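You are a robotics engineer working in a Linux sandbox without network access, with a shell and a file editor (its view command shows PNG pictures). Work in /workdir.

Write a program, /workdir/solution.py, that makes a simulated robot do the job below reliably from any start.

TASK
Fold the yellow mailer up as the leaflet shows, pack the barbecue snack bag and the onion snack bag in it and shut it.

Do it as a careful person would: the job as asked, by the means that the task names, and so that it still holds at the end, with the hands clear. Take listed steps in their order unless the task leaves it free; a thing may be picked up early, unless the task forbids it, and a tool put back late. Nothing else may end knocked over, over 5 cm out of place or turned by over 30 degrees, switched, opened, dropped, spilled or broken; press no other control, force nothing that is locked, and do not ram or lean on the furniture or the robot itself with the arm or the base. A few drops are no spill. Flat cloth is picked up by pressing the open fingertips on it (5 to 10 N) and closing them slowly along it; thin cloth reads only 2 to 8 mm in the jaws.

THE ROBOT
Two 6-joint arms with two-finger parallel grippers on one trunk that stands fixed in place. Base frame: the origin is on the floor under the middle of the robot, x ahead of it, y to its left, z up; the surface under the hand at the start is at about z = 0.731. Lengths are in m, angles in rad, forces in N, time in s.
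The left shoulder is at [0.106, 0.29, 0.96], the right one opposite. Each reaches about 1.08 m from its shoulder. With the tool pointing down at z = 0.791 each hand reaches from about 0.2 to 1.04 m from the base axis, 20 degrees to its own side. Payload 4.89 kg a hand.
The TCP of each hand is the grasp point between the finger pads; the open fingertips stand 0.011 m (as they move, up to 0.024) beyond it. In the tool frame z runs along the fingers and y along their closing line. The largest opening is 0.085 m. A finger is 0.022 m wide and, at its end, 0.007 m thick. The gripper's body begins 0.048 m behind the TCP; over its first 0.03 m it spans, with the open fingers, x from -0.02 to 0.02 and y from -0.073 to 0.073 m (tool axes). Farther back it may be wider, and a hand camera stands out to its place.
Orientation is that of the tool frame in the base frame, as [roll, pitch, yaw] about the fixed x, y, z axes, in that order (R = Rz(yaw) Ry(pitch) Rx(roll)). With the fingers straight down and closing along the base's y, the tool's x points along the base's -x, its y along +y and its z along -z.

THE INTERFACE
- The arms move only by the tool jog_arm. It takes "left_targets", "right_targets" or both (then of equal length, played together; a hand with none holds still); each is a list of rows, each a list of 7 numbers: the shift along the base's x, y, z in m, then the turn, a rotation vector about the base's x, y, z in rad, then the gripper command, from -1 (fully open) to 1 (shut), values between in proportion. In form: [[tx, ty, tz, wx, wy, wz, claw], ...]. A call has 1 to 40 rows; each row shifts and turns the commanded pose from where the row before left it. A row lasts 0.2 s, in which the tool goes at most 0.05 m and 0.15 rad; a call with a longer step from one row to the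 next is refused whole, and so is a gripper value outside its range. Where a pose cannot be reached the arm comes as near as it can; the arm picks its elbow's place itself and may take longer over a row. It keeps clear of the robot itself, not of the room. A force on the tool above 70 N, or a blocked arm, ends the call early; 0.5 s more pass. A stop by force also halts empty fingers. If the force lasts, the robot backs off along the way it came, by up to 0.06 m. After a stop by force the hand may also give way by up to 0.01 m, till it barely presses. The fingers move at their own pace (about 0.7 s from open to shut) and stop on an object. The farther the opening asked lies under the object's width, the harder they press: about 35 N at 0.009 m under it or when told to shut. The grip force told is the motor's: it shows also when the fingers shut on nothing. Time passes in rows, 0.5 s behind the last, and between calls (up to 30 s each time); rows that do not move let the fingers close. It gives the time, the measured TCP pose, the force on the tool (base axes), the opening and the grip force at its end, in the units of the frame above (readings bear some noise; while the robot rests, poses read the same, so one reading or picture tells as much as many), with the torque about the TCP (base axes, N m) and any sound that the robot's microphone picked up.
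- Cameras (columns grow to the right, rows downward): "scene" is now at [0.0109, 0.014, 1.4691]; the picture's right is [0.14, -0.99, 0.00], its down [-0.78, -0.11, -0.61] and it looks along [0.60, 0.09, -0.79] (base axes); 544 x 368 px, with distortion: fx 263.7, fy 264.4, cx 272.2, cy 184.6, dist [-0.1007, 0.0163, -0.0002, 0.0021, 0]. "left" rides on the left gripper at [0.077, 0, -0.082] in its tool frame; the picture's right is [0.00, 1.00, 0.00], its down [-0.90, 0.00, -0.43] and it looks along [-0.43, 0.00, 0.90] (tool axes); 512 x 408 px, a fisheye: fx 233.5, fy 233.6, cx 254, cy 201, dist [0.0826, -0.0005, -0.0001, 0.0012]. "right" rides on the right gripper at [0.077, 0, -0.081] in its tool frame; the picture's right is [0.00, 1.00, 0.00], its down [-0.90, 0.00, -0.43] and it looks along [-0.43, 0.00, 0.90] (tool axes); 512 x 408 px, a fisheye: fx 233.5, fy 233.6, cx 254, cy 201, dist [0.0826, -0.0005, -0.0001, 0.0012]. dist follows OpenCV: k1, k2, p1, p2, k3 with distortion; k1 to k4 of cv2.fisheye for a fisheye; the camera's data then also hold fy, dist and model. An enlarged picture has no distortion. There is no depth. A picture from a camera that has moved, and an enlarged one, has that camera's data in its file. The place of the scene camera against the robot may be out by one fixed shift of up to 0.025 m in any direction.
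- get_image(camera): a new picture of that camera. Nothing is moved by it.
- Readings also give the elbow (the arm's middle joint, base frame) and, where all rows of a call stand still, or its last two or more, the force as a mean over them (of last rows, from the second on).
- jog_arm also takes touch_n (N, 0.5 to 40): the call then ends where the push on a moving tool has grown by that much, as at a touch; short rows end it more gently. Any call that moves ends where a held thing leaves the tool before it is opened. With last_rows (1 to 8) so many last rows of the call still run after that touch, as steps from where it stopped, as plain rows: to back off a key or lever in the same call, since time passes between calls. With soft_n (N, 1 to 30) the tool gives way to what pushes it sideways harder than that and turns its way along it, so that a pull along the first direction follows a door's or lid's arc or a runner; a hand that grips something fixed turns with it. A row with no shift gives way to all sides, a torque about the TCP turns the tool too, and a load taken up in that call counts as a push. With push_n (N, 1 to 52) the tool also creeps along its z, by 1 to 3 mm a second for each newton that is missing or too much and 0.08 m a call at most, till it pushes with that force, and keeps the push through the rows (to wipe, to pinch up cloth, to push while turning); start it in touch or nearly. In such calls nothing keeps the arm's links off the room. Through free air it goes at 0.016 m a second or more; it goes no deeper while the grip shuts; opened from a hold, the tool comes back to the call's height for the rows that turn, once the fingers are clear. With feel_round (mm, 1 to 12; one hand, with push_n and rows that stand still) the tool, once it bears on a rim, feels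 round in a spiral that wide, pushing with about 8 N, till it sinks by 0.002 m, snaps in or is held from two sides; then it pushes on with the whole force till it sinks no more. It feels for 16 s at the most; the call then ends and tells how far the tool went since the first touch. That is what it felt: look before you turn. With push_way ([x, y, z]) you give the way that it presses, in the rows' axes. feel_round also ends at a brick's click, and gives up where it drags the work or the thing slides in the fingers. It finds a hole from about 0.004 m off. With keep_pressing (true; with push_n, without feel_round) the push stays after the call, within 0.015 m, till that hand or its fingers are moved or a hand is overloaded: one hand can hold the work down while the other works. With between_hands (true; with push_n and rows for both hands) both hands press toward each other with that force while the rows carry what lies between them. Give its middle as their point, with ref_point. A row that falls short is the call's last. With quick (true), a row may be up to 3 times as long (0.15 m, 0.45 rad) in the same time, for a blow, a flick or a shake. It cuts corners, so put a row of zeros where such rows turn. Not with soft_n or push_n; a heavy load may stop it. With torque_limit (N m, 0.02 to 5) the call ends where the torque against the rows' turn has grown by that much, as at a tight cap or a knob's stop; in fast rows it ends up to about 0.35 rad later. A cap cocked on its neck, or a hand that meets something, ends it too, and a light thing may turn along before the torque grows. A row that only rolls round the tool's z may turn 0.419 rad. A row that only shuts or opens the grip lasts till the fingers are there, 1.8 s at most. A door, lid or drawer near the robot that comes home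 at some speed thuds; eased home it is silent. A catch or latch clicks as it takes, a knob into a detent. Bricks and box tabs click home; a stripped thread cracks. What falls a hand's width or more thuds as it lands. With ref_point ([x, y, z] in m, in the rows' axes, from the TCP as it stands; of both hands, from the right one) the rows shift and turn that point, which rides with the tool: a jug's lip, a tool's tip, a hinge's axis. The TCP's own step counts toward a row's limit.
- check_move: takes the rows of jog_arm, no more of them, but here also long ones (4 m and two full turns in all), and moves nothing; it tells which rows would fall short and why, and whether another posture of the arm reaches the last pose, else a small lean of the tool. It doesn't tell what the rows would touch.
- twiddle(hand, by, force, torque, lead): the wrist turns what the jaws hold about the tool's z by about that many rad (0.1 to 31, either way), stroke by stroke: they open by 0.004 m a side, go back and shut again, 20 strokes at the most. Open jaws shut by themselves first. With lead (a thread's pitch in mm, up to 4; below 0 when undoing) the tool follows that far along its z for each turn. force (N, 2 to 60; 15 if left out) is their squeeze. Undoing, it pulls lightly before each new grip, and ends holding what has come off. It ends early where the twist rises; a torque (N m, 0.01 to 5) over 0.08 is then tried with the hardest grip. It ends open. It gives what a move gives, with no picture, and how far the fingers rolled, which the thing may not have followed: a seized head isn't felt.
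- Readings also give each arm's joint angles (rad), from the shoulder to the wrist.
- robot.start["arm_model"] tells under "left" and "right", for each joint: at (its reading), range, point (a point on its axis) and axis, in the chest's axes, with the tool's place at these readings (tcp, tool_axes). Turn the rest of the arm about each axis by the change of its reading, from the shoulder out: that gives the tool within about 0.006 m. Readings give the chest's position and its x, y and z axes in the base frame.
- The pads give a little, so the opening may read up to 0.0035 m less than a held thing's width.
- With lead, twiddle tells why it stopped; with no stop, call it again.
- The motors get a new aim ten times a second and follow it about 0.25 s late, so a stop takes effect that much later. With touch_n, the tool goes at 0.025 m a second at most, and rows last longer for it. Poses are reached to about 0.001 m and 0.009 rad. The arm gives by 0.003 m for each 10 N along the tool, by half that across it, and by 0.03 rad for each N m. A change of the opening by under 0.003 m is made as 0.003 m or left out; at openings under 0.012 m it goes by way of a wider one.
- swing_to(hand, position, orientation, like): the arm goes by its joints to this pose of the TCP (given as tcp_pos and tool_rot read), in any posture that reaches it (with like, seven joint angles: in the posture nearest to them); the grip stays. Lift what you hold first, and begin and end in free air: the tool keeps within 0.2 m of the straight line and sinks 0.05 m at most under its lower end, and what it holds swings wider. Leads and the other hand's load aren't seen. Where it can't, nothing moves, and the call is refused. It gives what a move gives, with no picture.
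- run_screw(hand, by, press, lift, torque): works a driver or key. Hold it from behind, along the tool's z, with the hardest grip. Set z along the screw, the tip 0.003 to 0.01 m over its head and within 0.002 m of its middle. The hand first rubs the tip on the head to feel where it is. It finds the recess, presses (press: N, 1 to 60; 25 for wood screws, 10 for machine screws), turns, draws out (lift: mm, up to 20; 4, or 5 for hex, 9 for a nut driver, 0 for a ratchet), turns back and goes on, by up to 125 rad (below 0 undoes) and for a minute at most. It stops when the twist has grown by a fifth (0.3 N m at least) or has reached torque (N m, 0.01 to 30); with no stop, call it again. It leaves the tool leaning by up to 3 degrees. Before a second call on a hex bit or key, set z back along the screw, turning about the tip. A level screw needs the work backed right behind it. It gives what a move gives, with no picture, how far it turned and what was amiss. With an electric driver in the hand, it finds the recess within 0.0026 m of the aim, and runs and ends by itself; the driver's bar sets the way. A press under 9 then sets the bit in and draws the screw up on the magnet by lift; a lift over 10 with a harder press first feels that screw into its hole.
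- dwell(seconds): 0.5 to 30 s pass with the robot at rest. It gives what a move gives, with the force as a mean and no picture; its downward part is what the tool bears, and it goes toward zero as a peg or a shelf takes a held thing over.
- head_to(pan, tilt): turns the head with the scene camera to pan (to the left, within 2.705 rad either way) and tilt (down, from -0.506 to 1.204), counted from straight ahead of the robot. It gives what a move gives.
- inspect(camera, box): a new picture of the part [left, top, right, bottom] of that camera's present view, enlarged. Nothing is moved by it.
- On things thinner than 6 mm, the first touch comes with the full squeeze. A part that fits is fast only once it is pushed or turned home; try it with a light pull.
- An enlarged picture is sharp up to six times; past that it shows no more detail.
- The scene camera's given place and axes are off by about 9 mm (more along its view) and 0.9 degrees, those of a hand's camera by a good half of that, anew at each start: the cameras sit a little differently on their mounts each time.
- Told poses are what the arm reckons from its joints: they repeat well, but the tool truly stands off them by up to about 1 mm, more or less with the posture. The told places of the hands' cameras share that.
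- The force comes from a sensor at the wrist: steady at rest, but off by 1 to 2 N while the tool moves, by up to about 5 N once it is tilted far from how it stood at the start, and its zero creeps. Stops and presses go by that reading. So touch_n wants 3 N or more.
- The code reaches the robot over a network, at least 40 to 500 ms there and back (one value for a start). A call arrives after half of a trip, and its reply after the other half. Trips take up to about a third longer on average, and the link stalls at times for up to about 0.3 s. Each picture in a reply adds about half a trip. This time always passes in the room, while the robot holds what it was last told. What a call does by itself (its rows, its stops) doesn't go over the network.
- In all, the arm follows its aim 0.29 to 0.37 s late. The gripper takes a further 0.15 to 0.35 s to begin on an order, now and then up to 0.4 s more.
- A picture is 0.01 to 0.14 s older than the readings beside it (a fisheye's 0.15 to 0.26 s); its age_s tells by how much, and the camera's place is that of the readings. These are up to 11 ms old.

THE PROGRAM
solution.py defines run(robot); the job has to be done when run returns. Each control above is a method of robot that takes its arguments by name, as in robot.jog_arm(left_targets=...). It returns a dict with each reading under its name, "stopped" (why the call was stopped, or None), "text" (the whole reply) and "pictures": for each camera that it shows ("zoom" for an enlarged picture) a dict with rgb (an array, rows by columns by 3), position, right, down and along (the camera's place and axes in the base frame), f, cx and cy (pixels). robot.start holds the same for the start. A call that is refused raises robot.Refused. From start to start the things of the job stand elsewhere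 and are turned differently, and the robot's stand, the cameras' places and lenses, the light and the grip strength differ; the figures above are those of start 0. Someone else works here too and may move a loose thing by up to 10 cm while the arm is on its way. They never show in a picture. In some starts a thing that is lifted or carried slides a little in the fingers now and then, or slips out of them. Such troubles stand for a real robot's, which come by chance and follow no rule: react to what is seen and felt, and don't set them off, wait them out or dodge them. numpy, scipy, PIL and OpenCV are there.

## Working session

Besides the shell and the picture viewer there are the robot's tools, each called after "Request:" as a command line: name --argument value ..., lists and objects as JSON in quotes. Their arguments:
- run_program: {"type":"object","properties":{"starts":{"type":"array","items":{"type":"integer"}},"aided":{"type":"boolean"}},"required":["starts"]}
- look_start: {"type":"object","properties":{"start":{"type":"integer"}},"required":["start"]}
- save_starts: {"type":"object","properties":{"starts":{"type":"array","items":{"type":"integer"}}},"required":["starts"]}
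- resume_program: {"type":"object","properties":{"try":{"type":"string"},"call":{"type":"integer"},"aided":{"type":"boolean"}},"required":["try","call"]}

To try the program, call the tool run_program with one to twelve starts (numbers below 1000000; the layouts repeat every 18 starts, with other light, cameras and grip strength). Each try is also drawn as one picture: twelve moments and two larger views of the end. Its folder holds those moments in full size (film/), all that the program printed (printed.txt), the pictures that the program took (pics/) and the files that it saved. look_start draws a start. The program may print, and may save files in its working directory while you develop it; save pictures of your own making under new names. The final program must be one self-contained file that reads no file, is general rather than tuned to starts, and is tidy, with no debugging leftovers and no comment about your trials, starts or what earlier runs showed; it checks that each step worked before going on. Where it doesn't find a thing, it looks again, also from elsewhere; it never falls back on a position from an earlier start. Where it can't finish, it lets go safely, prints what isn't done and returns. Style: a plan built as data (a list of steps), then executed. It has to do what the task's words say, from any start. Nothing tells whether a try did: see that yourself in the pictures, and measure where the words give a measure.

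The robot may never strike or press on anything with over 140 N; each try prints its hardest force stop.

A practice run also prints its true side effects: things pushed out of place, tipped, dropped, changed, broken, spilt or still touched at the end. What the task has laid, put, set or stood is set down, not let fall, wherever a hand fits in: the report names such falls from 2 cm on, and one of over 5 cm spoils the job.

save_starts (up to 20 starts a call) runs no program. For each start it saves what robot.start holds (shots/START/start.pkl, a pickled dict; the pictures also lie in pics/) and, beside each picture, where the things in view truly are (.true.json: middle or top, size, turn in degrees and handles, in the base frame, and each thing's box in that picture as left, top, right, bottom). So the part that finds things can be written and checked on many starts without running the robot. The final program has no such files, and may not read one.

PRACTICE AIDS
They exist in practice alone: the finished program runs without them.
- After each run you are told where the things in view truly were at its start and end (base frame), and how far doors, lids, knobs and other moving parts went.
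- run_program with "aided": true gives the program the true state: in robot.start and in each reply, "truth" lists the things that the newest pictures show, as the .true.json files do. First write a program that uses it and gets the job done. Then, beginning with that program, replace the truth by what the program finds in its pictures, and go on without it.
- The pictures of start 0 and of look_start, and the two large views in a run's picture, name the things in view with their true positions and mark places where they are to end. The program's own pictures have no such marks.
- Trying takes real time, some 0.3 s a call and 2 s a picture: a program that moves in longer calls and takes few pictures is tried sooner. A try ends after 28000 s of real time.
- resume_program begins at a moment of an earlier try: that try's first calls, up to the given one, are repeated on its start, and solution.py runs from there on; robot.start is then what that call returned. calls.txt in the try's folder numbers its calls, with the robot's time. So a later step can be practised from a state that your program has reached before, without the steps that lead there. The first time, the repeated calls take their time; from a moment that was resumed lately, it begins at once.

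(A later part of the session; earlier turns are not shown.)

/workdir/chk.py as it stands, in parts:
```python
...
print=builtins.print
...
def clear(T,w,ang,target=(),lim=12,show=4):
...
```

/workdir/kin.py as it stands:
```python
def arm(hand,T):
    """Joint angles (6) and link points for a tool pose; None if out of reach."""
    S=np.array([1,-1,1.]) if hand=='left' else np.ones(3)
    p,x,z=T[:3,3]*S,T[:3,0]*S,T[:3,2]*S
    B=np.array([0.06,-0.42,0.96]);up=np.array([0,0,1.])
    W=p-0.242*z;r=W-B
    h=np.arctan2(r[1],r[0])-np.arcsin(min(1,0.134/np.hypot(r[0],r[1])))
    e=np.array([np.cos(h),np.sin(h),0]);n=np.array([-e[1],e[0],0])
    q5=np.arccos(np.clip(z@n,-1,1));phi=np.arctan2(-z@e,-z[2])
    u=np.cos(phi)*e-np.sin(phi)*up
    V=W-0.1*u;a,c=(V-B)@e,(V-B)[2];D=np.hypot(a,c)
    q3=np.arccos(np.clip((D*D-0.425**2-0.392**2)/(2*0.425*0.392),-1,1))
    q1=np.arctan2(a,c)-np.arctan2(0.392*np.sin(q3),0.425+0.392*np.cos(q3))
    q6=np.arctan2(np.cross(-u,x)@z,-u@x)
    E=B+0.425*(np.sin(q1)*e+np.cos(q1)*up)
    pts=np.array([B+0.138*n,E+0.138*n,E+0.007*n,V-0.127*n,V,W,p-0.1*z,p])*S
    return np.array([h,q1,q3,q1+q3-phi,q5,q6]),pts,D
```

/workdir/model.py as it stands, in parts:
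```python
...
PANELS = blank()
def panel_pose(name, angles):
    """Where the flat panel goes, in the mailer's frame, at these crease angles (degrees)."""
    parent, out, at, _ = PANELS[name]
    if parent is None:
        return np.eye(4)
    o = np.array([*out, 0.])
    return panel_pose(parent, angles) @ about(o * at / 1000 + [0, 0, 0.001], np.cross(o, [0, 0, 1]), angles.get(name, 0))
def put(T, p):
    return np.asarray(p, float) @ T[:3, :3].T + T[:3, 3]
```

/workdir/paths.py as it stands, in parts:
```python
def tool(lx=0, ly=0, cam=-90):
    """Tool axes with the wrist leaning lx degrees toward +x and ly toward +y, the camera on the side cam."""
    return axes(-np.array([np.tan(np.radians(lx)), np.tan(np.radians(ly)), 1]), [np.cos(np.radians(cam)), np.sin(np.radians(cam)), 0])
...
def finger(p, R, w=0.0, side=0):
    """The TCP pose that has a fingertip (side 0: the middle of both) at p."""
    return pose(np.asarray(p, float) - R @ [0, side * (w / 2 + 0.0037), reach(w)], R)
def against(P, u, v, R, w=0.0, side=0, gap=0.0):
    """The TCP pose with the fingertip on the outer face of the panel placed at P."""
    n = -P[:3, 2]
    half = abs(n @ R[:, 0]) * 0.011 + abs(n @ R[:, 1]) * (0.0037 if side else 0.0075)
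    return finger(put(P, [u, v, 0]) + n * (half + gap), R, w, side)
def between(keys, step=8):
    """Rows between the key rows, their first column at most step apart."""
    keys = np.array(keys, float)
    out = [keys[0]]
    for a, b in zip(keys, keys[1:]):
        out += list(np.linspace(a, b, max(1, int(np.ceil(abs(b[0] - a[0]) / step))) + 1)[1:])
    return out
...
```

View /workdir/pics/bagz.png

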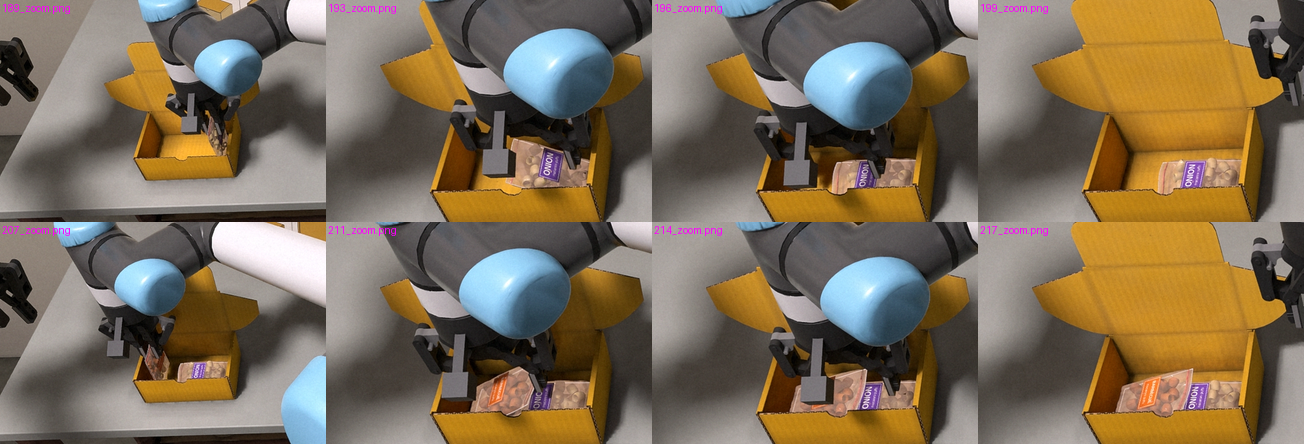

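```bash
cd /workdir && cat > close.py <<'EOF'
WING1=[(-25,46,62,20,5,-90),(0,46,62,20,3,-90),(90,46,62,20,-12,-90),(153,44,62,15,-24,-90)]
WING2=[(-25,46,56,30,5,-90),(0,46,56,30,0,-90),(45,46,56,38,-15,-75),(90,46,56,42,-32,-60),(125,45,56,42,-45,-55),(160,44,56,36,-52,-60)]
def wingpose(a,u,r,lx,ly,c): return against(panel_pose('right wing',{'back':90,'right wing':a}),0.0775+u/1000,0.128+r/1000,tool(lx,ly,c))
def flappose(a): return against(panel_pose('tuck',{'back':90,'tuck':a}),0.025,0.238+0.046,tool(22,0,-90))
def toppin(): 
    R=tool(35,0,0);return finger(np.array([0.0866,-0.012,0.074])+R[:,0]*0.0045,R,0.04)
def forkpose(th,lean,phi=116,w=0.046):
    a=np.radians(th-lean);r=w*np.cos(np.radians(180-phi)-a)/np.sin(np.radians(phi))
    return lidpose(th,0.110-r+0.0015,lean,w)
def lidpose(th,r,lean,w):
    R=tool(0,-lean,180);p=put(panel_pose('lid',{'back':90,'lid':th}),[-0.015,0.128+r,0])
    return finger(p-np.sign(R[1,1])*R[:,1]*w/2,R,w)
EOF
cat > g4.py <<'EOF'
exec(open('chk.py').read());exec(open('close.py').read())
ang={n:90 for n in PANELS if n not in('lid','tuck','left wing','right wing')}
n='right wing'
for K,t in((WING1,0),(WING2,69)):
  for k in between(K,23): print(k.round(0),clear(wingpose(*k),0,dict(ang,**{n:min(150,k[0]),'tuck':t}),(n,)))
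ang[n]=89
for a in range(-15,125,22): print(a,clear(flappose(a),0,dict(ang,tuck=max(0,a)),('tuck',)))
ang['left wing']=89
for th in(0,20,40,62,90):
    A=dict(ang,lid=th,tuck=116 if th<90 else 90)
    print(th,'pin',clear(toppin(),0.04,A,('right top','right outer','right inner','right front ear','right back ear')))
    print(th,'fork',clear(forkpose(th,th*0.27),0.046,A))
EOF
python3 g4.py
```

```text
[-25.  46.  62.  20.   5. -90.] link/right wing 8
[-12.  46.  62.  20.   4. -90.] link/right wing 9
[  0.  46.  62.  20.   3. -90.] link/right wing 10
[ 22.  46.  62.  20.  -1. -90.] link/right wing 11
[ 45.  46.  62.  20.  -4. -90.] 
[ 68.  46.  62.  20.  -8. -90.] 
[ 90.  46.  62.  20. -12. -90.] 
[111.  45.  62.  18. -16. -90.] 
[132.  45.  62.  17. -20. -90.] 
[153.  44.  62.  15. -24. -90.] 
[-25.  46.  56.  30.   5. -90.] link/right wing 2
[-12.  46.  56.  30.   2. -90.] link/right wing 4
[  0.  46.  56.  30.   0. -90.] link/right wing 4
[ 22.  46.  56.  34.  -8. -82.] link/right wing 5
[ 45.  46.  56.  38. -15. -75.] link/right wing 11
[ 68.  46.  56.  40. -24. -68.] 
[ 90.  46.  56.  42. -32. -60.] 
[108.  46.  56.  42. -38. -58.] 
[125.  45.  56.  42. -45. -55.] 
[142.  44.  56.  39. -48. -58.] 
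[160.  44.  56.  36. -52. -60.] body/tuck 11
-15 link/tuck 8
7 link/tuck 10
29 
51 
73 
95 
117 
0 pin pad/right wing 10
0 fork pad/tuck -0, pad/lid -0
20 pin pad/right wing 2
20 fork pad/tuck -0, pad/lid 0, link/tuck 12, link/lid 12
40 pin pad/right wing 2
40 fork pad/tuck -0, pad/lid 0
62 pin pad/right wing 2, pad/tuck 8, pad/lid 11
62 fork pad/tuck -0, pad/lid -0
90 pin pad/right wing 5, pad/lid 5
90 fork pad/front -1, pad/tuck -1, pad/lid -0
```

```bash
cd /workdir && ls && cat mk.sh lg.sh && cat lib0.py && cat paths.py && cat model.py
```

```text
a1.py
a2.py
cam.py
chk.py
close.py
d1.py
d2.py
d2_old.py
dry.py
e1.py
e2.py
e3.py
e4.py
e5.py
e6.py
e7.py
g.py
g2.py
g3.py
g4.py
kin.py
lg.sh
lib0.py
mk.sh
model.py
mont.py
paths.py
pics
runs
shots
solution.py
start0
t1.py
t2.py
t3.py
t4.py
top.py
tr.py
truepose.pkl
#!/bin/bash
cat lib0.py kin.py model.py paths.py d1.py > solution.py
[ -f d2.py ] && cat d2.py >> solution.py
cat >> solution.py <<EOF
def run(robot):
    import pickle
    b=Bot(robot)
    for c in """$* None""".split():
        pickle.dump(({k:v for k,v in b.last.items() if k!='pictures'},b.truth),open('s%.1f.pkl'%b.last['clock'],'wb'))
        print("##",c,b.last["clock"]);eval(c)
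EOF
#!/bin/bash
d=$(ls -d runs/*|tail -1); echo $d; sed -e "s/'//g; s/ wall//g; s/right /R/g; s/left /L/g; s/ ear/E/g; s/  */ /g" $d/log.txt | cut -c1-${1:-330}
import numpy as np, json, time
from scipy.spatial.transform import Rotation as Rot
HANDS=('left','right')
import builtins
def print(*a):
    with open('log.txt','a') as f: builtins.print(*a,file=f)
def unit(v):
    v=np.asarray(v,float); return v/np.linalg.norm(v)
def pose(p,R=np.eye(3)):
    T=np.eye(4);T[:3,:3]=R;T[:3,3]=p;return T
def axes(z,x):
    z=unit(z);x=np.asarray(x,float);x=unit(x-z*(x@z));return np.column_stack([x,np.cross(z,x),z])
def rot(axis,deg): return Rot.from_rotvec(unit(axis)*np.radians(deg)).as_matrix()
def about(p,axis,deg):
    R=rot(axis,deg);p=np.asarray(p,float);return pose(p-R@p,R)
def claw(w): return float(np.clip(1-2*w/0.085,-1,1))
class Bot:
    def __init__(s,robot):
        s.robot=robot;s.last=robot.start
        s.cmd={h:s.meas(h) for h in HANDS}
        s.w={h:(0.0 if s.last[h+'_gripper_force']>5 else s.last[h+'_width']) for h in HANDS}
        s.truth={}
        s.note(robot.start)
    def note(s,r):
        if 'left_tcp_pos' in r: s.last=r
        t=r.get('truth')
        if t:
            if isinstance(t,dict): t=t.get('things',[])
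            s.fresh={x['name'].replace('yellow mailer ',''):x for x in t}
            s.truth.update(s.fresh)
        return r
    def meas(s,h): return pose(s.last[h+'_tcp_pos'],Rot.from_euler('xyz',s.last[h+'_tool_rot']).as_matrix())
    def force(s,h): return np.array(s.last[h+'_force'])
    def move(s,left=None,right=None,v=0.2,wv=0.7,wl=None,wr=None,hold=0,**kw):
        paths={h:p for h,p in zip(HANDS,(left,right)) if p is not None}
        ws={}
        for h,w in zip(HANDS,(wl,wr)):
            if w is not None: ws[h]=np.atleast_1d(w); paths.setdefault(h,[s.cmd[h]])
        paths={h:([p] if isinstance(p,np.ndarray) and p.ndim==2 else list(p)) for h,p in paths.items()}
        n=max(len(p) for p in paths.values())
        rows={h:[] for h in paths};cur=dict(s.cmd)
        for i in range(n):
            d={}
            for h,p in paths.items():
                T=p[min(i,len(p)-1)]
                if h in ws: s.w[h]=float(ws[h][min(i,len(ws[h])-1)])
                w=s.w[h];Q=put(np.linalg.inv(E)@T,[(a*x,c*y,z) for a in(1,-1) for c in(1,-1) for x,y,z in((.011,w/2+.0075,reach(w)),(.014,w/2+.032,reach(w)-.048),(.014,.07,-.06))]+[(.1,0,-.08)])
                if np.maximum(Q[:,2],-Q[:,1]-0.003).min()<(-0.009 if v<0.075 or T[2,3]>cur[h][2,3] else 0.002): raise RuntimeError('floor')
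                d[h]=np.r_[T[:3,3]-cur[h][:3,3],Rot.from_matrix(T[:3,:3]@cur[h][:3,:3].T).as_rotvec()];cur[h]=T
            k=max(1,int(np.ceil(max(max(np.linalg.norm(x[:3])/(v*.2),np.linalg.norm(x[3:])/(wv*.2)) for x in d.values()))))
            for h in paths: rows[h]+=[[*map(float,d[h]/k),claw(s.w[h])]]*k
        for h in paths: rows[h]+=[[0,0,0,0,0,0,claw(s.w[h])]]*hold
        N=len(next(iter(rows.values())));i=0
        while i<N:
            r=s.note(s.robot.jog_arm(**{h+'_targets':rows[h][i:i+40] for h in rows},**kw))
            extra=[l for l in r['text'].split('\n') if not l.startswith(('stops so far','left_','right_','chest','head','clock','left joints','right joints')) and 'changed by as much' not in l]
            if extra: print('   >',extra)
            if 'out of reach' in r['text']: raise RuntimeError('reach')
            if 'its limit' in r['text'] or max(np.linalg.norm(s.force(h)) for h in HANDS)>30: s.ang('force');raise RuntimeError('force')
            if r['stopped']:
                ab={}
                for h in rows:
                    T=s.cmd[h];ab[h]=[]
                    for q in rows[h]:
                        T=pose(T[:3,3]+q[:3],Rot.from_rotvec(q[3:6]).as_matrix()@T[:3,:3]);ab[h].append(T)
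                for h in HANDS: s.cmd[h]=s.meas(h)
                if 'held thing' in r['text']:
                    k=min(N-1,i+int(r['text'].split('stopped in row ')[1].split()[0])-1)
                    return s.move(**{h:ab[h][k:] for h in ab},**{'w'+h[0]:[(1-q[6])*0.0425 for q in rows[h][k:]] for h in ab},v=v*1.01,wv=wv*1.01,**kw)
                return r
            i+=40
        s.cmd=cur
        if 'push_n' in kw or 'soft_n' in kw:
            for h in paths: s.cmd[h]=s.meas(h)
        return r
    def pic(s,cam='scene'): return s.note(s.robot.get_image(camera=cam))
    def zoom(s,cam,box): return s.note(s.robot.inspect(camera=cam,box=[int(b) for b in box]))
    def mailer(s):
        m=s.truth['yellow mailer']
        return pose([*m['centre'][:2],m['foot_top_z'][0]],rot([0,0,1],m['yaw']))
    def ang(s,tag=''):
        m=s.fresh.get('yellow mailer',{})
        print(tag,'t=%.1f'%s.last['clock'],m.get('centre'),m.get('yaw'),m.get('tilt'),{k:v['now'] for k,v in s.fresh.items() if abs(v.get('now',0))>0.5})
    def st(s,h,tag='',M=np.eye(4)):
        print(tag,h,(np.linalg.inv(M)@s.meas(h))[:3,3].round(4),'F',(M[:3,:3].T@s.force(h)).round(1),'w',s.last[h+'_width'],s.last[h+'_gripper_force'])
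TIP=0.024
def tip(p,z,x,l=TIP):
    R=axes(z,x);return pose(np.asarray(p,float)-l*R[:,2],R)
def tool(lx=0, ly=0, cam=-90):
    """Tool axes with the wrist leaning lx degrees toward +x and ly toward +y, the camera on the side cam."""
    return axes(-np.array([np.tan(np.radians(lx)), np.tan(np.radians(ly)), 1]), [np.cos(np.radians(cam)), np.sin(np.radians(cam)), 0])
def reach(w):
    """How far the fingertips stand beyond the TCP at this opening."""
    return np.sqrt(0.0575 ** 2 - (w / 2 - 0.0057) ** 2) - 0.0335
def finger(p, R, w=0.0, side=0):
    """The TCP pose that has a fingertip (side 0: the middle of both) at p."""
    return pose(np.asarray(p, float) - R @ [0, side * (w / 2 + 0.0037), reach(w)], R)
def against(P, u, v, R, w=0.0, side=0, gap=0.0):
    """The TCP pose with the fingertip on the outer face of the panel placed at P."""
    n = -P[:3, 2]
    half = abs(n @ R[:, 0]) * 0.011 + abs(n @ R[:, 1]) * (0.0037 if side else 0.0075)
    return finger(put(P, [u, v, 0]) + n * (half + gap), R, w, side)
def between(keys, step=8):
    """Rows between the key rows, their first column at most step apart."""
    keys = np.array(keys, float)
    out = [keys[0]]
    for a, b in zip(keys, keys[1:]):
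        out += list(np.linspace(a, b, max(1, int(np.ceil(abs(b[0] - a[0]) / step))) + 1)[1:])
    return out
FLIP = np.diag([-1., 1, 1, 1])
def handed(T, s):
    """A tool pose meant for the right side, for side s."""
    return T if s > 0 else FLIP @ T @ np.diag([1., -1, 1, 1])
def mirrored(pts, sx=1, sy=1):
    return np.array(pts, float) * [sx, sy] / 1000
def arc(cx, cy, r, a, b, n=5):
    return [(cx + r * np.cos(t), cy + r * np.sin(t)) for t in np.radians(np.linspace(a, b, n))]
def blank():
    """name: (parent, outward direction, distance of the crease from the middle, outline)."""
    ear = [(83.4, 126), (110, 124), (134.5, 109.5), (134.5, 63), (130, 58), (83.4, 57.5)]
    wing = [(77.5, 129), (90, 131), (105, 139), (122, 153), (140, 175), (140, 210), (77.5, 231)]
    box = lambda x0, x1, y0, y1: [(x0, y0), (x1, y0), (x1, y1), (x0, y1)]
    P = {'base': (None, None, 0, mirrored(box(-85.8, 85.8, -56, 56))),
         'front': ('base', (0, -1), 56, mirrored([(83.4, -128), (83.4, -56), (-83.4, -56), (-83.4, -128)] + arc(0, -128, 10, 180, 0))),
         'back': ('base', (0, 1), 56, mirrored(box(-83.4, 83.4, 56, 128))),
         'lid': ('back', (0, 1), 128, mirrored(box(-77.5, 77.5, 128, 238))),
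         'tuck': ('lid', (0, 1), 238, mirrored([(-73, 238), (73, 238)] + arc(53, 284, 20, 0, 90) + arc(-53, 284, 20, 90, 180)))}
    for side, s in (('left', -1), ('right', 1)):
        P[side + ' front ear'] = ('front', (s, 0), 83.4, mirrored(ear, s, -1))
        P[side + ' back ear'] = ('back', (s, 0), 83.4, mirrored(ear, s))
        P[side + ' outer'] = ('base', (s, 0), 85.8, mirrored(box(85.8, 157.8, -56, 56), s))
        P[side + ' top'] = (side + ' outer', (s, 0), 157.8, mirrored(box(157.8, 162.6, -54, 54), s))
        P[side + ' inner'] = (side + ' top', (s, 0), 162.6, mirrored([(162.6, -53.5), (232.5, -50.5), (232.5, 50.5), (162.6, 53.5)], s))
        P[side + ' wing'] = ('lid', (s, 0), 77.5, mirrored(wing, s))
    return P
PANELS = blank()
def panel_pose(name, angles):
    """Where the flat panel goes, in the mailer's frame, at these crease angles (degrees)."""
    parent, out, at, _ = PANELS[name]
    if parent is None:
        return np.eye(4)
    o = np.array([*out, 0.])
    return panel_pose(parent, angles) @ about(o * at / 1000 + [0, 0, 0.001], np.cross(o, [0, 0, 1]), angles.get(name, 0))
def put(T, p):
    return np.asarray(p, float) @ T[:3, :3].T + T[:3, 3]
```

```bash
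cd /workdir && cat d1.py && cat d2.py
```

```text
def shift(v): return pose(np.asarray(v,float))
def spot(E,x,y,psi): return E@pose([x,y,0],rot([0,0,1],psi))
def glide(A,B,step=10):
    """Mailer poses from A to B."""
    a=np.degrees(Rot.from_matrix(A[:3,:3].T@B[:3,:3]).as_rotvec()[2]);n=int(abs(a)/step)+1
    return [pose(A[:3,3]+(B[:3,3]-A[:3,3])*t,A[:3,:3]@rot([0,0,1],a*t)) for t in np.linspace(0,1,n+1)[1:]]
UP=lambda h:shift([0,0,h])
BACK=lambda d:shift([0,0,-d])
SIDE={1:'right',-1:'left'}
def go(b,h,path,w=None,**k):
    if w is not None:k['wl' if h=='left' else 'wr']=w
    return b.move(**{h:path},**k)
def wait(b,t): b.note(b.robot.dwell(seconds=t))
def now(b,n):
    n={'front':'front wall','back':'back wall','tuck':'tuck flap'}.get(n,n)
    for a,c in((' outer',' outer wall'),(' top',' wall top'),(' inner',' inner wall'),(' wing',' lid wing')):
        if n.endswith(a):n=n.replace(a,c)
    return b.truth.get(n,{}).get('now',np.nan)
def angles(b): return {n:now(b,n) for n in PANELS if n!='base'}
def park(b,h):
    s=1 if h=='right' else -1
    T=b.cmd[h];z=E[2,3]+0.27
    go(b,h,[UP(max(0,z-T[2,3]))@T,E@pose([CX+s*0.3,0.05,0.27],tool(s*10,0,-90))])
def view(b,r=0.2):
    p=b.robot.start['pictures']['scene'] if 'scene' in b.robot.start.get('pictures',{}) else b.pic()['pictures']['scene']
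    d=put(b.mailer(),[0,0.02,0.08])-p['position'];z=d@p['along']
    u,v,k=p['cx']+p['f']*(d@p['right'])/z,p['cy']+p['f']*(d@p['down'])/z,p['f']*r/z
    b.zoom('scene',[u-k*1.45,v-k,u+k*1.45,v+k]);b.ang('view')
def cage(b):
    M=b.mailer();G=spot(E,CX,0.095,0)
    f={'left':lambda z:finger([-0.1345-0.009,0.056+0.0125,z],tool(0,0,180)@rot([0,0,1],0)),'right':lambda z:finger([0.1345+0.009,-0.056-0.0125,z],tool(0,0,-90))}
    f['left']=lambda z:finger([-0.1345-0.009,0.056+0.0125,z],tool(0,0,-90))
    b.move(**{h:M@f[h](0.16) for h in f},wl=0,wr=0)
    b.move(**{h:M@f[h](0.008) for h in f})
    b.move(**{h:M@f[h](-0.0015) for h in f},v=0.02)
    b.move(**{h:[m@f[h](-0.0015) for m in glide(M,G,3)] for h in f},v=0.07);b.ang('caged')
    b.move(**{h:G@f[h](0.06) for h in f})
def pin(b,h,T,w):
    go(b,h,[UP(0.05)@T,UP(0.006)@T],w);go(b,h,UP(-0.006)@T,v=0.03);b.st(h,'pin',b.mailer())
def scoop(P,u,v,out,R,s,w=0,side=0):
    """Finger under the edge point (u,v) of the panel at P, s beyond it."""
    n=-P[:3,2];o=P[:3,:3]@[*out,0];z=R[:,2]
    if z@n<=0: return against(P,u-out[0]*s,v-out[1]*s,R,w,side)
    m=unit(np.cross(np.cross(o,n),z));m*=np.sign(m@n)
    half=abs(m@R[:,0])*0.011+abs(m@R[:,1])*(0.0037 if side else 0.0075)
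    return finger(put(P,[u,v,0])+z*s+m*half,R,w,side)
def front(b):
    M=b.mailer();R=tool(20,-28,0);P=lambda a:panel_pose('front',{'front':a})
    pin(b,'left',M@finger([-0.04,0.068,0.005],tool(-30,0,180),0.05),0.05)
    S=lambda a:M@scoop(P(a),0.055,-0.128,(0,-1),R,0.02)
    out=M@shift([0,-0.022,0])@np.linalg.inv(M)@S(0)
    go(b,'right',[UP(0.08)@out,out])
    go(b,'right',[S(a) for a in range(0,61,6)],v=0.08);b.ang('60')
    A=lambda a:M@against(P(a),0.05,-0.108,R)
    go(b,'right',[A(a) for a in np.linspace(66,156,12)],v=0.1);wait(b,6);b.st('right','',M);b.ang('146')
    go(b,'right',[A(a) for a in np.linspace(156,80,8)]+[A(80)@BACK(0.06)]);b.ang('rest')
    go(b,'left',UP(0.05)@b.cmd['left']);park(b,'left')
def grab(b,h,x,lx,cam,a=None):
    M=b.mailer();a0=now(b,'front')
    G=lambda a:panel_pose('front',{'front':a-90})@finger([x,-0.056,0.036],tool(lx,0,cam))
    go(b,h,M@G(a0)@BACK(0.08),0.045)
    go(b,h,M@G(a0));go(b,h,M@G(a0),0,hold=3)
    if a: go(b,h,M@G(a),v=0.05)
    b.st(h,'grab',M);b.ang()
    return G(a or a0)
def carry(b,h,G,goal):
    go(b,h,[m@G for m in glide(b.cmd[h]@np.linalg.inv(G),goal)],v=0.1,wv=0.5);b.ang('carried')
    print((np.linalg.inv(goal)@b.mailer())[:2,[0,3]].round(4))
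def drop(b,h):
    go(b,h,b.cmd[h],0.04,hold=3);go(b,h,b.cmd[h]@BACK(0.08))
def turn1(b):
    go(b,'right',b.mailer()@finger([0.03,-0.08,0.15],tool(0,-10,-90)))
    G=grab(b,'right',0.03,0,180);carry(b,'right',G,spot(E,CX,0.165,125));drop(b,'right')
def back(b):
    M=b.mailer();P=lambda a:panel_pose('back',{'back':a})
    T=M@finger([-0.146,-0.015,0.007],tool(-36,0,180),0.05)
    go(b,'right',UP(0.11)@T)
    pin(b,'right',T,0.05)
    R=tool(20,54,75)
    S=lambda a,s:M@scoop(P(a),-0.04,0.304,(0,1),R,s)
    out=UP(-0.004)@S(0,-0.02)
    go(b,'left',[UP(0.1)@out,out],0);go(b,'left',UP(-0.004)@S(0,0.022),v=0.08)
    go(b,'left',[S(a,0.022+a*0.0002) for a in range(0,36,5)],v=0.1);b.ang('35')
    keys=[(40,-40,215,20,54,75),(50,-35,195,18,54,76),(65,-30,150,15,52,78),(80,-30,100,12,50,80),(92,-30,58,10,45,82),(149,-30,54,5,25,86)]
    A=lambda a,u,r,lx,ly,c:M@against(P(a),u/1000,0.056+r/1000,tool(lx,ly,c))
    for k0,k1 in zip(keys,keys[1:]):
        go(b,'left',[A(*k) for k in between([k0,k1],4)],v=0.12)
    wait(b,6);b.st('left','',M);view(b,0.25)
    go(b,'left',[A(*k) for k in between([keys[-1],(74,-30,56,10,48,82)])]);go(b,'left',b.cmd['left']@BACK(0.1));b.ang('rest')
    go(b,'left',M@finger([0,0.25,0.25],tool(0,30,100)))
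    go(b,'right',UP(0.12)@T);park(b,'left')
def turn2(b):
    G=grab(b,'right',0.03,0,180);carry(b,'right',G,spot(E,CX,0.12,0));drop(b,'right')
    go(b,'right',b.mailer()@finger([0.15,-0.1,0.18],tool(10,-10,-90)))
BACK_EAR=[(-25,38,32,50,35,0),(0,38,32,50,32,0),(45,38,32,52,5,0),(90,38,36,52,-22,-20),(125,38,40,40,-32,-30),(158,36,40,20,-30,-40)]
FRONT_EAR=[(-30,38,42,20,-25,0),(0,38,42,20,-25,0),(90,38,42,20,-10,-10),(158,36,42,15,0,-30)]
def ears(b,s):
    M=b.mailer();h,o=SIDE[s],SIDE[-s]
    W=lambda T:M@handed(T,s)
    T=W(finger([-0.135,0,0.005],tool(-25,0,180),0.05))
    go(b,o,T@BACK(0.15),0.05);pin(b,o,T,0.05)
    for which,keys,sy in(('back',BACK_EAR,1),('front',FRONT_EAR,-1)):
        n='right %s ear'%which;wall=now(b,which)
        A=lambda a,u,r,lx,ly,c:W(against(panel_pose(n,{which:wall,n:a}),0.0834+u/1000,sy*(0.056+r/1000),tool(lx,ly,c)))
        ks=between(keys,12);path=[A(*k) for k in ks]
        go(b,h,[path[0]@BACK(0.14),path[0]],0)
        go(b,h,path,v=0.1,hold=2);b.st(h,'',M);b.ang(which)
        ret=[A(*k) for k in ks[::-1] if k[0]>65]
        go(b,h,ret+[ret[-1]@BACK(0.12)]);b.ang('rest')
    go(b,o,T@BACK(0.15))
def sidewall(b,s):
    h,o=SIDE[s],SIDE[-s];park(b,h)
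    G=grab(b,o,-s*0.035,-s*25,180 if s>0 else 0,90);M=spot(E,CX,0.12,-s*35);carry(b,o,G,M)
    W=lambda T:M@handed(T,s);w=0.055
    R=tool(40,0,-90);side=int(-np.sign(R[0,1]))
    P=lambda a,f=0:panel_pose('right inner',{'right outer':a,'right top':f/2,'right inner':f/2})
    S=lambda a,d:W(scoop(P(a),0.2325,-0.03,(1,0),R,d,w,side))
    out=W(shift([0.02,0,0])@scoop(P(0),0.2325,-0.03,(1,0),R,0.022,w,side))
    go(b,h,[UP(0.15)@out,out],w)
    go(b,h,[S(a,0.022) for a in range(0,51,5)],v=0.1);b.ang('50')
    A=lambda a,f,u,v,lx:W(against(P(a,f),u/1000,v/1000,tool(lx,0,-90),w,side))
    go(b,h,[A(*k) for k in between([(55,0,205,-28,42),(90,0,200,-5,30)],5)],v=0.1);b.ang('90')
    for k0,k1 in(((0,200,30),(45,203,15)),((45,203,15),(90,205,0))):
        go(b,h,[A(90,f,u,-5,l) for f,u,l in between([k0,k1])],v=0.08);b.ang(k1[0]);b.st(h,'',M)
    view(b)
def pinch(b,s):
    h,o=SIDE[s],SIDE[-s];M=b.mailer();W=lambda T:M@handed(T,s)
    Q=lambda w,z:W(finger([0.088-w/2,-0.005,z],tool(0,0,-90),w))
    for w,z in((0.055,0.064),(0.05,0.05),(0.04,0.038),(0.03,0.032),(0.02,0.03),(0.013,0.03),(0.0,0.03)):
        T=Q(max(w,0.0075),z) if z<0.06 else W(shift([0.006,0,0])@finger([0.088-w/2,-0.005,z],tool(0,0,-90),w))
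        go(b,h,T,w,v=0.04,hold=2);b.ang(w);b.st(h,'',M)
    go(b,h,b.cmd[h],0.03,hold=3);go(b,h,UP(0.08)@b.cmd[h]);b.ang('let go')
    drop(b,o);view(b)
E=pose([0.649-0.16*np.cos(0.1047),0.031+0.16*np.sin(0.1047),0.726],rot([0,0,1],-96));CX=-0.074
def brief(b,tag,*ns): print(tag,[now(b,n) for n in ns],b.truth['yellow mailer']['tilt'])
def side(s): return [SIDE[s]+x for x in(' outer',' top',' inner',' front ear',' back ear')]+['front','back']
def ear(b,s,which,wall,keys):
    h=SIDE[s];M=b.mailer();W=lambda T:M@handed(T,s);n='right %s ear'%which;sy=1 if which=='back' else -1
    A=lambda a,u,r,lx,ly,c:W(against(panel_pose(n,{which:wall,n:a}),0.0834+u/1000,sy*(0.056+r/1000),tool(lx,ly,c)))
    ks=between(keys,12);path=[A(*k) for k in ks]
    go(b,h,[path[0]@BACK(0.14),path[0]],0)
    go(b,h,path,v=0.1);wait(b,5);brief(b,'ear',*side(s))
    ret=[A(*k) for k in ks[::-1] if k[0]>65]
    go(b,h,ret+[ret[-1]@BACK(0.12)]);brief(b,'rest',*side(s))
def frontear(b,s):
    h,o=SIDE[s],SIDE[-s];park(b,h)
    G=grab(b,o,-s*0.035,-s*25,180 if s>0 else 0,87)
    if s>0: carry(b,o,G,spot(E,CX-0.1,0.12,0))
    ear(b,s,'front',86,[(-30,38,42,20,-20,0),(0,38,42,20,-20,0),(90,38,42,25,0,-10),(148,36,42,25,12,-20)])
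    drop(b,o);brief(b,'dropped',*side(s))
def lidgrip(a): return panel_pose('back',{'back':a-90})@finger([-0.058,0.056,0.15],tool(-50,0,180))
def holdlid(b,s):
    o=SIDE[-s];M=b.M=b.mailer();W=lambda T:M@handed(T,s);a0=now(b,'back')
    go(b,o,[W(finger([-0.2,-0.03,0.2],tool(-45,0,180))),W(lidgrip(a0))@BACK(0.1)],0.06)
    go(b,o,W(lidgrip(a0)));go(b,o,b.cmd[o],0,hold=3)
    go(b,o,[W(lidgrip(a)) for a in np.linspace(a0,90,4)],v=0.1);b.ang('lid held')
def backear(b,s):
    ear(b,s,'back',89,[(-25,38,32,50,15,0),(0,38,32,50,12,0),(45,38,34,50,-5,-5),(90,38,42,38,-15,-25),(125,37,46,25,-18,-45),(153,35,46,15,-24,-60)]);b.ang()
def lift(b,s,first):
    h,o=SIDE[s],SIDE[-s];M=b.M;W=lambda T:M@handed(T,s)
    px=-0.2325 if first else -0.0858;t=np.degrees(0.045/(0.2325-px))
    G=lambda t:W(about([px,0,0],[0,-1,0],t)@lidgrip(90))
    P=lambda a:panel_pose('right inner',{'right outer':a})
    R=tool(45,0,-90);S=lambda a:scoop(P(a),0.2325,0.0,(1,0),R,0.022)
    out=shift([0.035,0,0])@S(12)
    go(b,h,W(UP(0.12)@out),0);go(b,o,G(t),v=0.06);go(b,h,W(out),v=0.1);b.ang('tilted');view(b,0.25)
    go(b,h,W(S(12)),v=0.07)
    b.move(**{h:W(S(20)),o:G(0)},v=0.07);b.ang('scooped')
    go(b,h,[W(S(a)) for a in range(25,51,5)],v=0.1);b.ang('50')
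def roll(b,s):
    h,o=SIDE[s],SIDE[-s];M=b.M;W=lambda T:M@handed(T,s);w=0.055;N=side(s)
    P=lambda a,f=0:panel_pose('right inner',{'right outer':a,'right top':f/2,'right inner':f/2})
    A=lambda a,f,u,lx:W(against(P(a,f),u/1000,-0.008,tool(lx,0,-90),w,1))
    go(b,h,A(62,0,205,42),w,v=0.03)
    go(b,h,[A(*k) for k in between([(62,0,205,42),(90,0,200,30)],5)],v=0.1);brief(b,'90',*N)
    go(b,h,[A(90,*k) for k in between([(0,200,30),(90,205,0)])],v=0.08);brief(b,'180',*N)
def frame(b):
    global E
    M=b.mailer();H=b.truth['wooden bag holder'];print(M[:3,3],H['centre'])
    E=b.mailer()@np.linalg.inv(pose([0.649,0.031,0.726],rot([0,0,1],-105)))@E
def fork(b,s):
    h,o=SIDE[s],SIDE[-s];M=b.mailer();W=lambda T:M@handed(T,s);N=side(s);b.w[h]=0.055
    Q=lambda w,z,x=0.0875:W(finger([x-w/2,-0.004,z],tool(0,0,-90),w))
    go(b,h,[Q(0.055,0.066),Q(0.055,0.025)],v=0.06);brief(b,'down',*N)
    ws=np.linspace(0.051,0.007,12)
    go(b,h,[Q(w,0.025,0.0875) for w in ws],ws);brief(b,'closed',*N);b.st(h,'',M)
    go(b,h,b.cmd[h],0,hold=8);brief(b,'shut',*N);b.st(h,'',M)
    go(b,h,b.cmd[h],0.025);brief(b,'opened',*N)
    go(b,h,Q(0.008,0.085));go(b,h,b.cmd[h],0);brief(b,'above',*N)
    go(b,h,Q(0.008,0.072),v=0.025,hold=2);brief(b,'pressed',*N);b.st(h,'',M)
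    go(b,h,Q(0.008,0.13));drop(b,o);park(b,o)
def bagpose(b,n):
    m=b.truth[n+' snack bag'];return pose(m['centre'],rot([0,0,1],m['yaw']))
def bag(b,n,tag=''):
    m=b.truth[n+' snack bag'];print(tag,{k:m[k] for k in m if k in('centre','yaw','tilt','foot_top_z')},b.last['right_width'],b.last['right_gripper_force'],b.last['left_width'],b.last['left_gripper_force'])
def probe(b):
    b.pic();B=bagpose(b,'onion');print(b.truth['onion snack bag'])
    R=tool(0,0,180)
    go(b,'right',B@finger([0.0,-0.09,0.1],tool(0,-20,-90)),0.04);b.pic('right');b.zoom('right',[156,100,356,260])
    go(b,'right',B@finger([-0.08,0.03,0.1],tool(-20,0,180)));b.zoom('right',[136,80,376,270])
    go(b,'right',B@finger([0,0,0.07],R))
    for z in(0.043,0.035,0.025,0.012,0.0):
        go(b,'right',B@finger([0,0,z],R,0.01),v=0.06);go(b,'right',b.cmd['right'],0,hold=2);bag(b,'onion',z);b.st('right','',B)
        go(b,'right',b.cmd['right'],0.04)
    go(b,'right',B@finger([0,0,0.07],R))
    R=tool(0,0,-90);go(b,'right',B@finger([0,0,0.07],R),0.085)
    for z in(0.04,0.01):
        go(b,'right',B@finger([0,0,z],R,0.06),v=0.06);go(b,'right',b.cmd['right'],0.045,hold=2);bag(b,'onion',z);b.st('right','',B)
        go(b,'right',b.cmd['right'],0.085)
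    go(b,'right',B@finger([0,0,0.09],R))
def pack(b,n,s):
    h='right';b.pic();B=bagpose(b,n);M=b.mailer();R=tool(0,0,180);bag(b,n,'start')
    go(b,h,B@finger([0,0,0.1],R),0.045);go(b,h,B@finger([0,0,0.014],R,0.013),v=0.08);go(b,h,b.cmd[h],0,hold=2);bag(b,n,'gripped')
    go(b,h,UP(0.12)@b.cmd[h],v=0.1)
    A=lambda x,z,w=0.015,y=-0.007:M@finger([s*x,y,z],tool(0,-3,-90),w)
    go(b,h,[A(s*0.2,0.17,y=-0.03),A(0.056,0.16,y=-0.02),A(0.056,0.085)]);view(b);bag(b,n,'over')
    go(b,h,A(0.056,0.055),v=0.025,touch_n=3);bag(b,n,'down');b.st(h,'',M)
    z=put(np.linalg.inv(M)@b.cmd[h],[0,0,0.024])[2];print(z);low=0.036 if s>0 else 0.044
    ks=np.linspace((0.056,z,0.02),(0.02,0.052,0.07),12)
    go(b,h,[A(*k) for k in ks],ks[:,2]);bag(b,n,'wide');b.st(h,'',M);view(b,0.12)
    go(b,h,[A(0.012,low,0.07),A(-0.008,low,0.07)],v=0.03);bag(b,n,'swept');b.st(h,'',M);view(b,0.12)
    go(b,h,[A(-0.008,0.12,0.07,-0.015),A(s*0.2,0.19,0.07,y=-0.04)],v=0.1);view(b,0.12);bag(b,n,'left');print([put(np.linalg.inv(M),b.truth[n+' snack bag']['centre']).round(3) for n in('onion','barbecue')])
```

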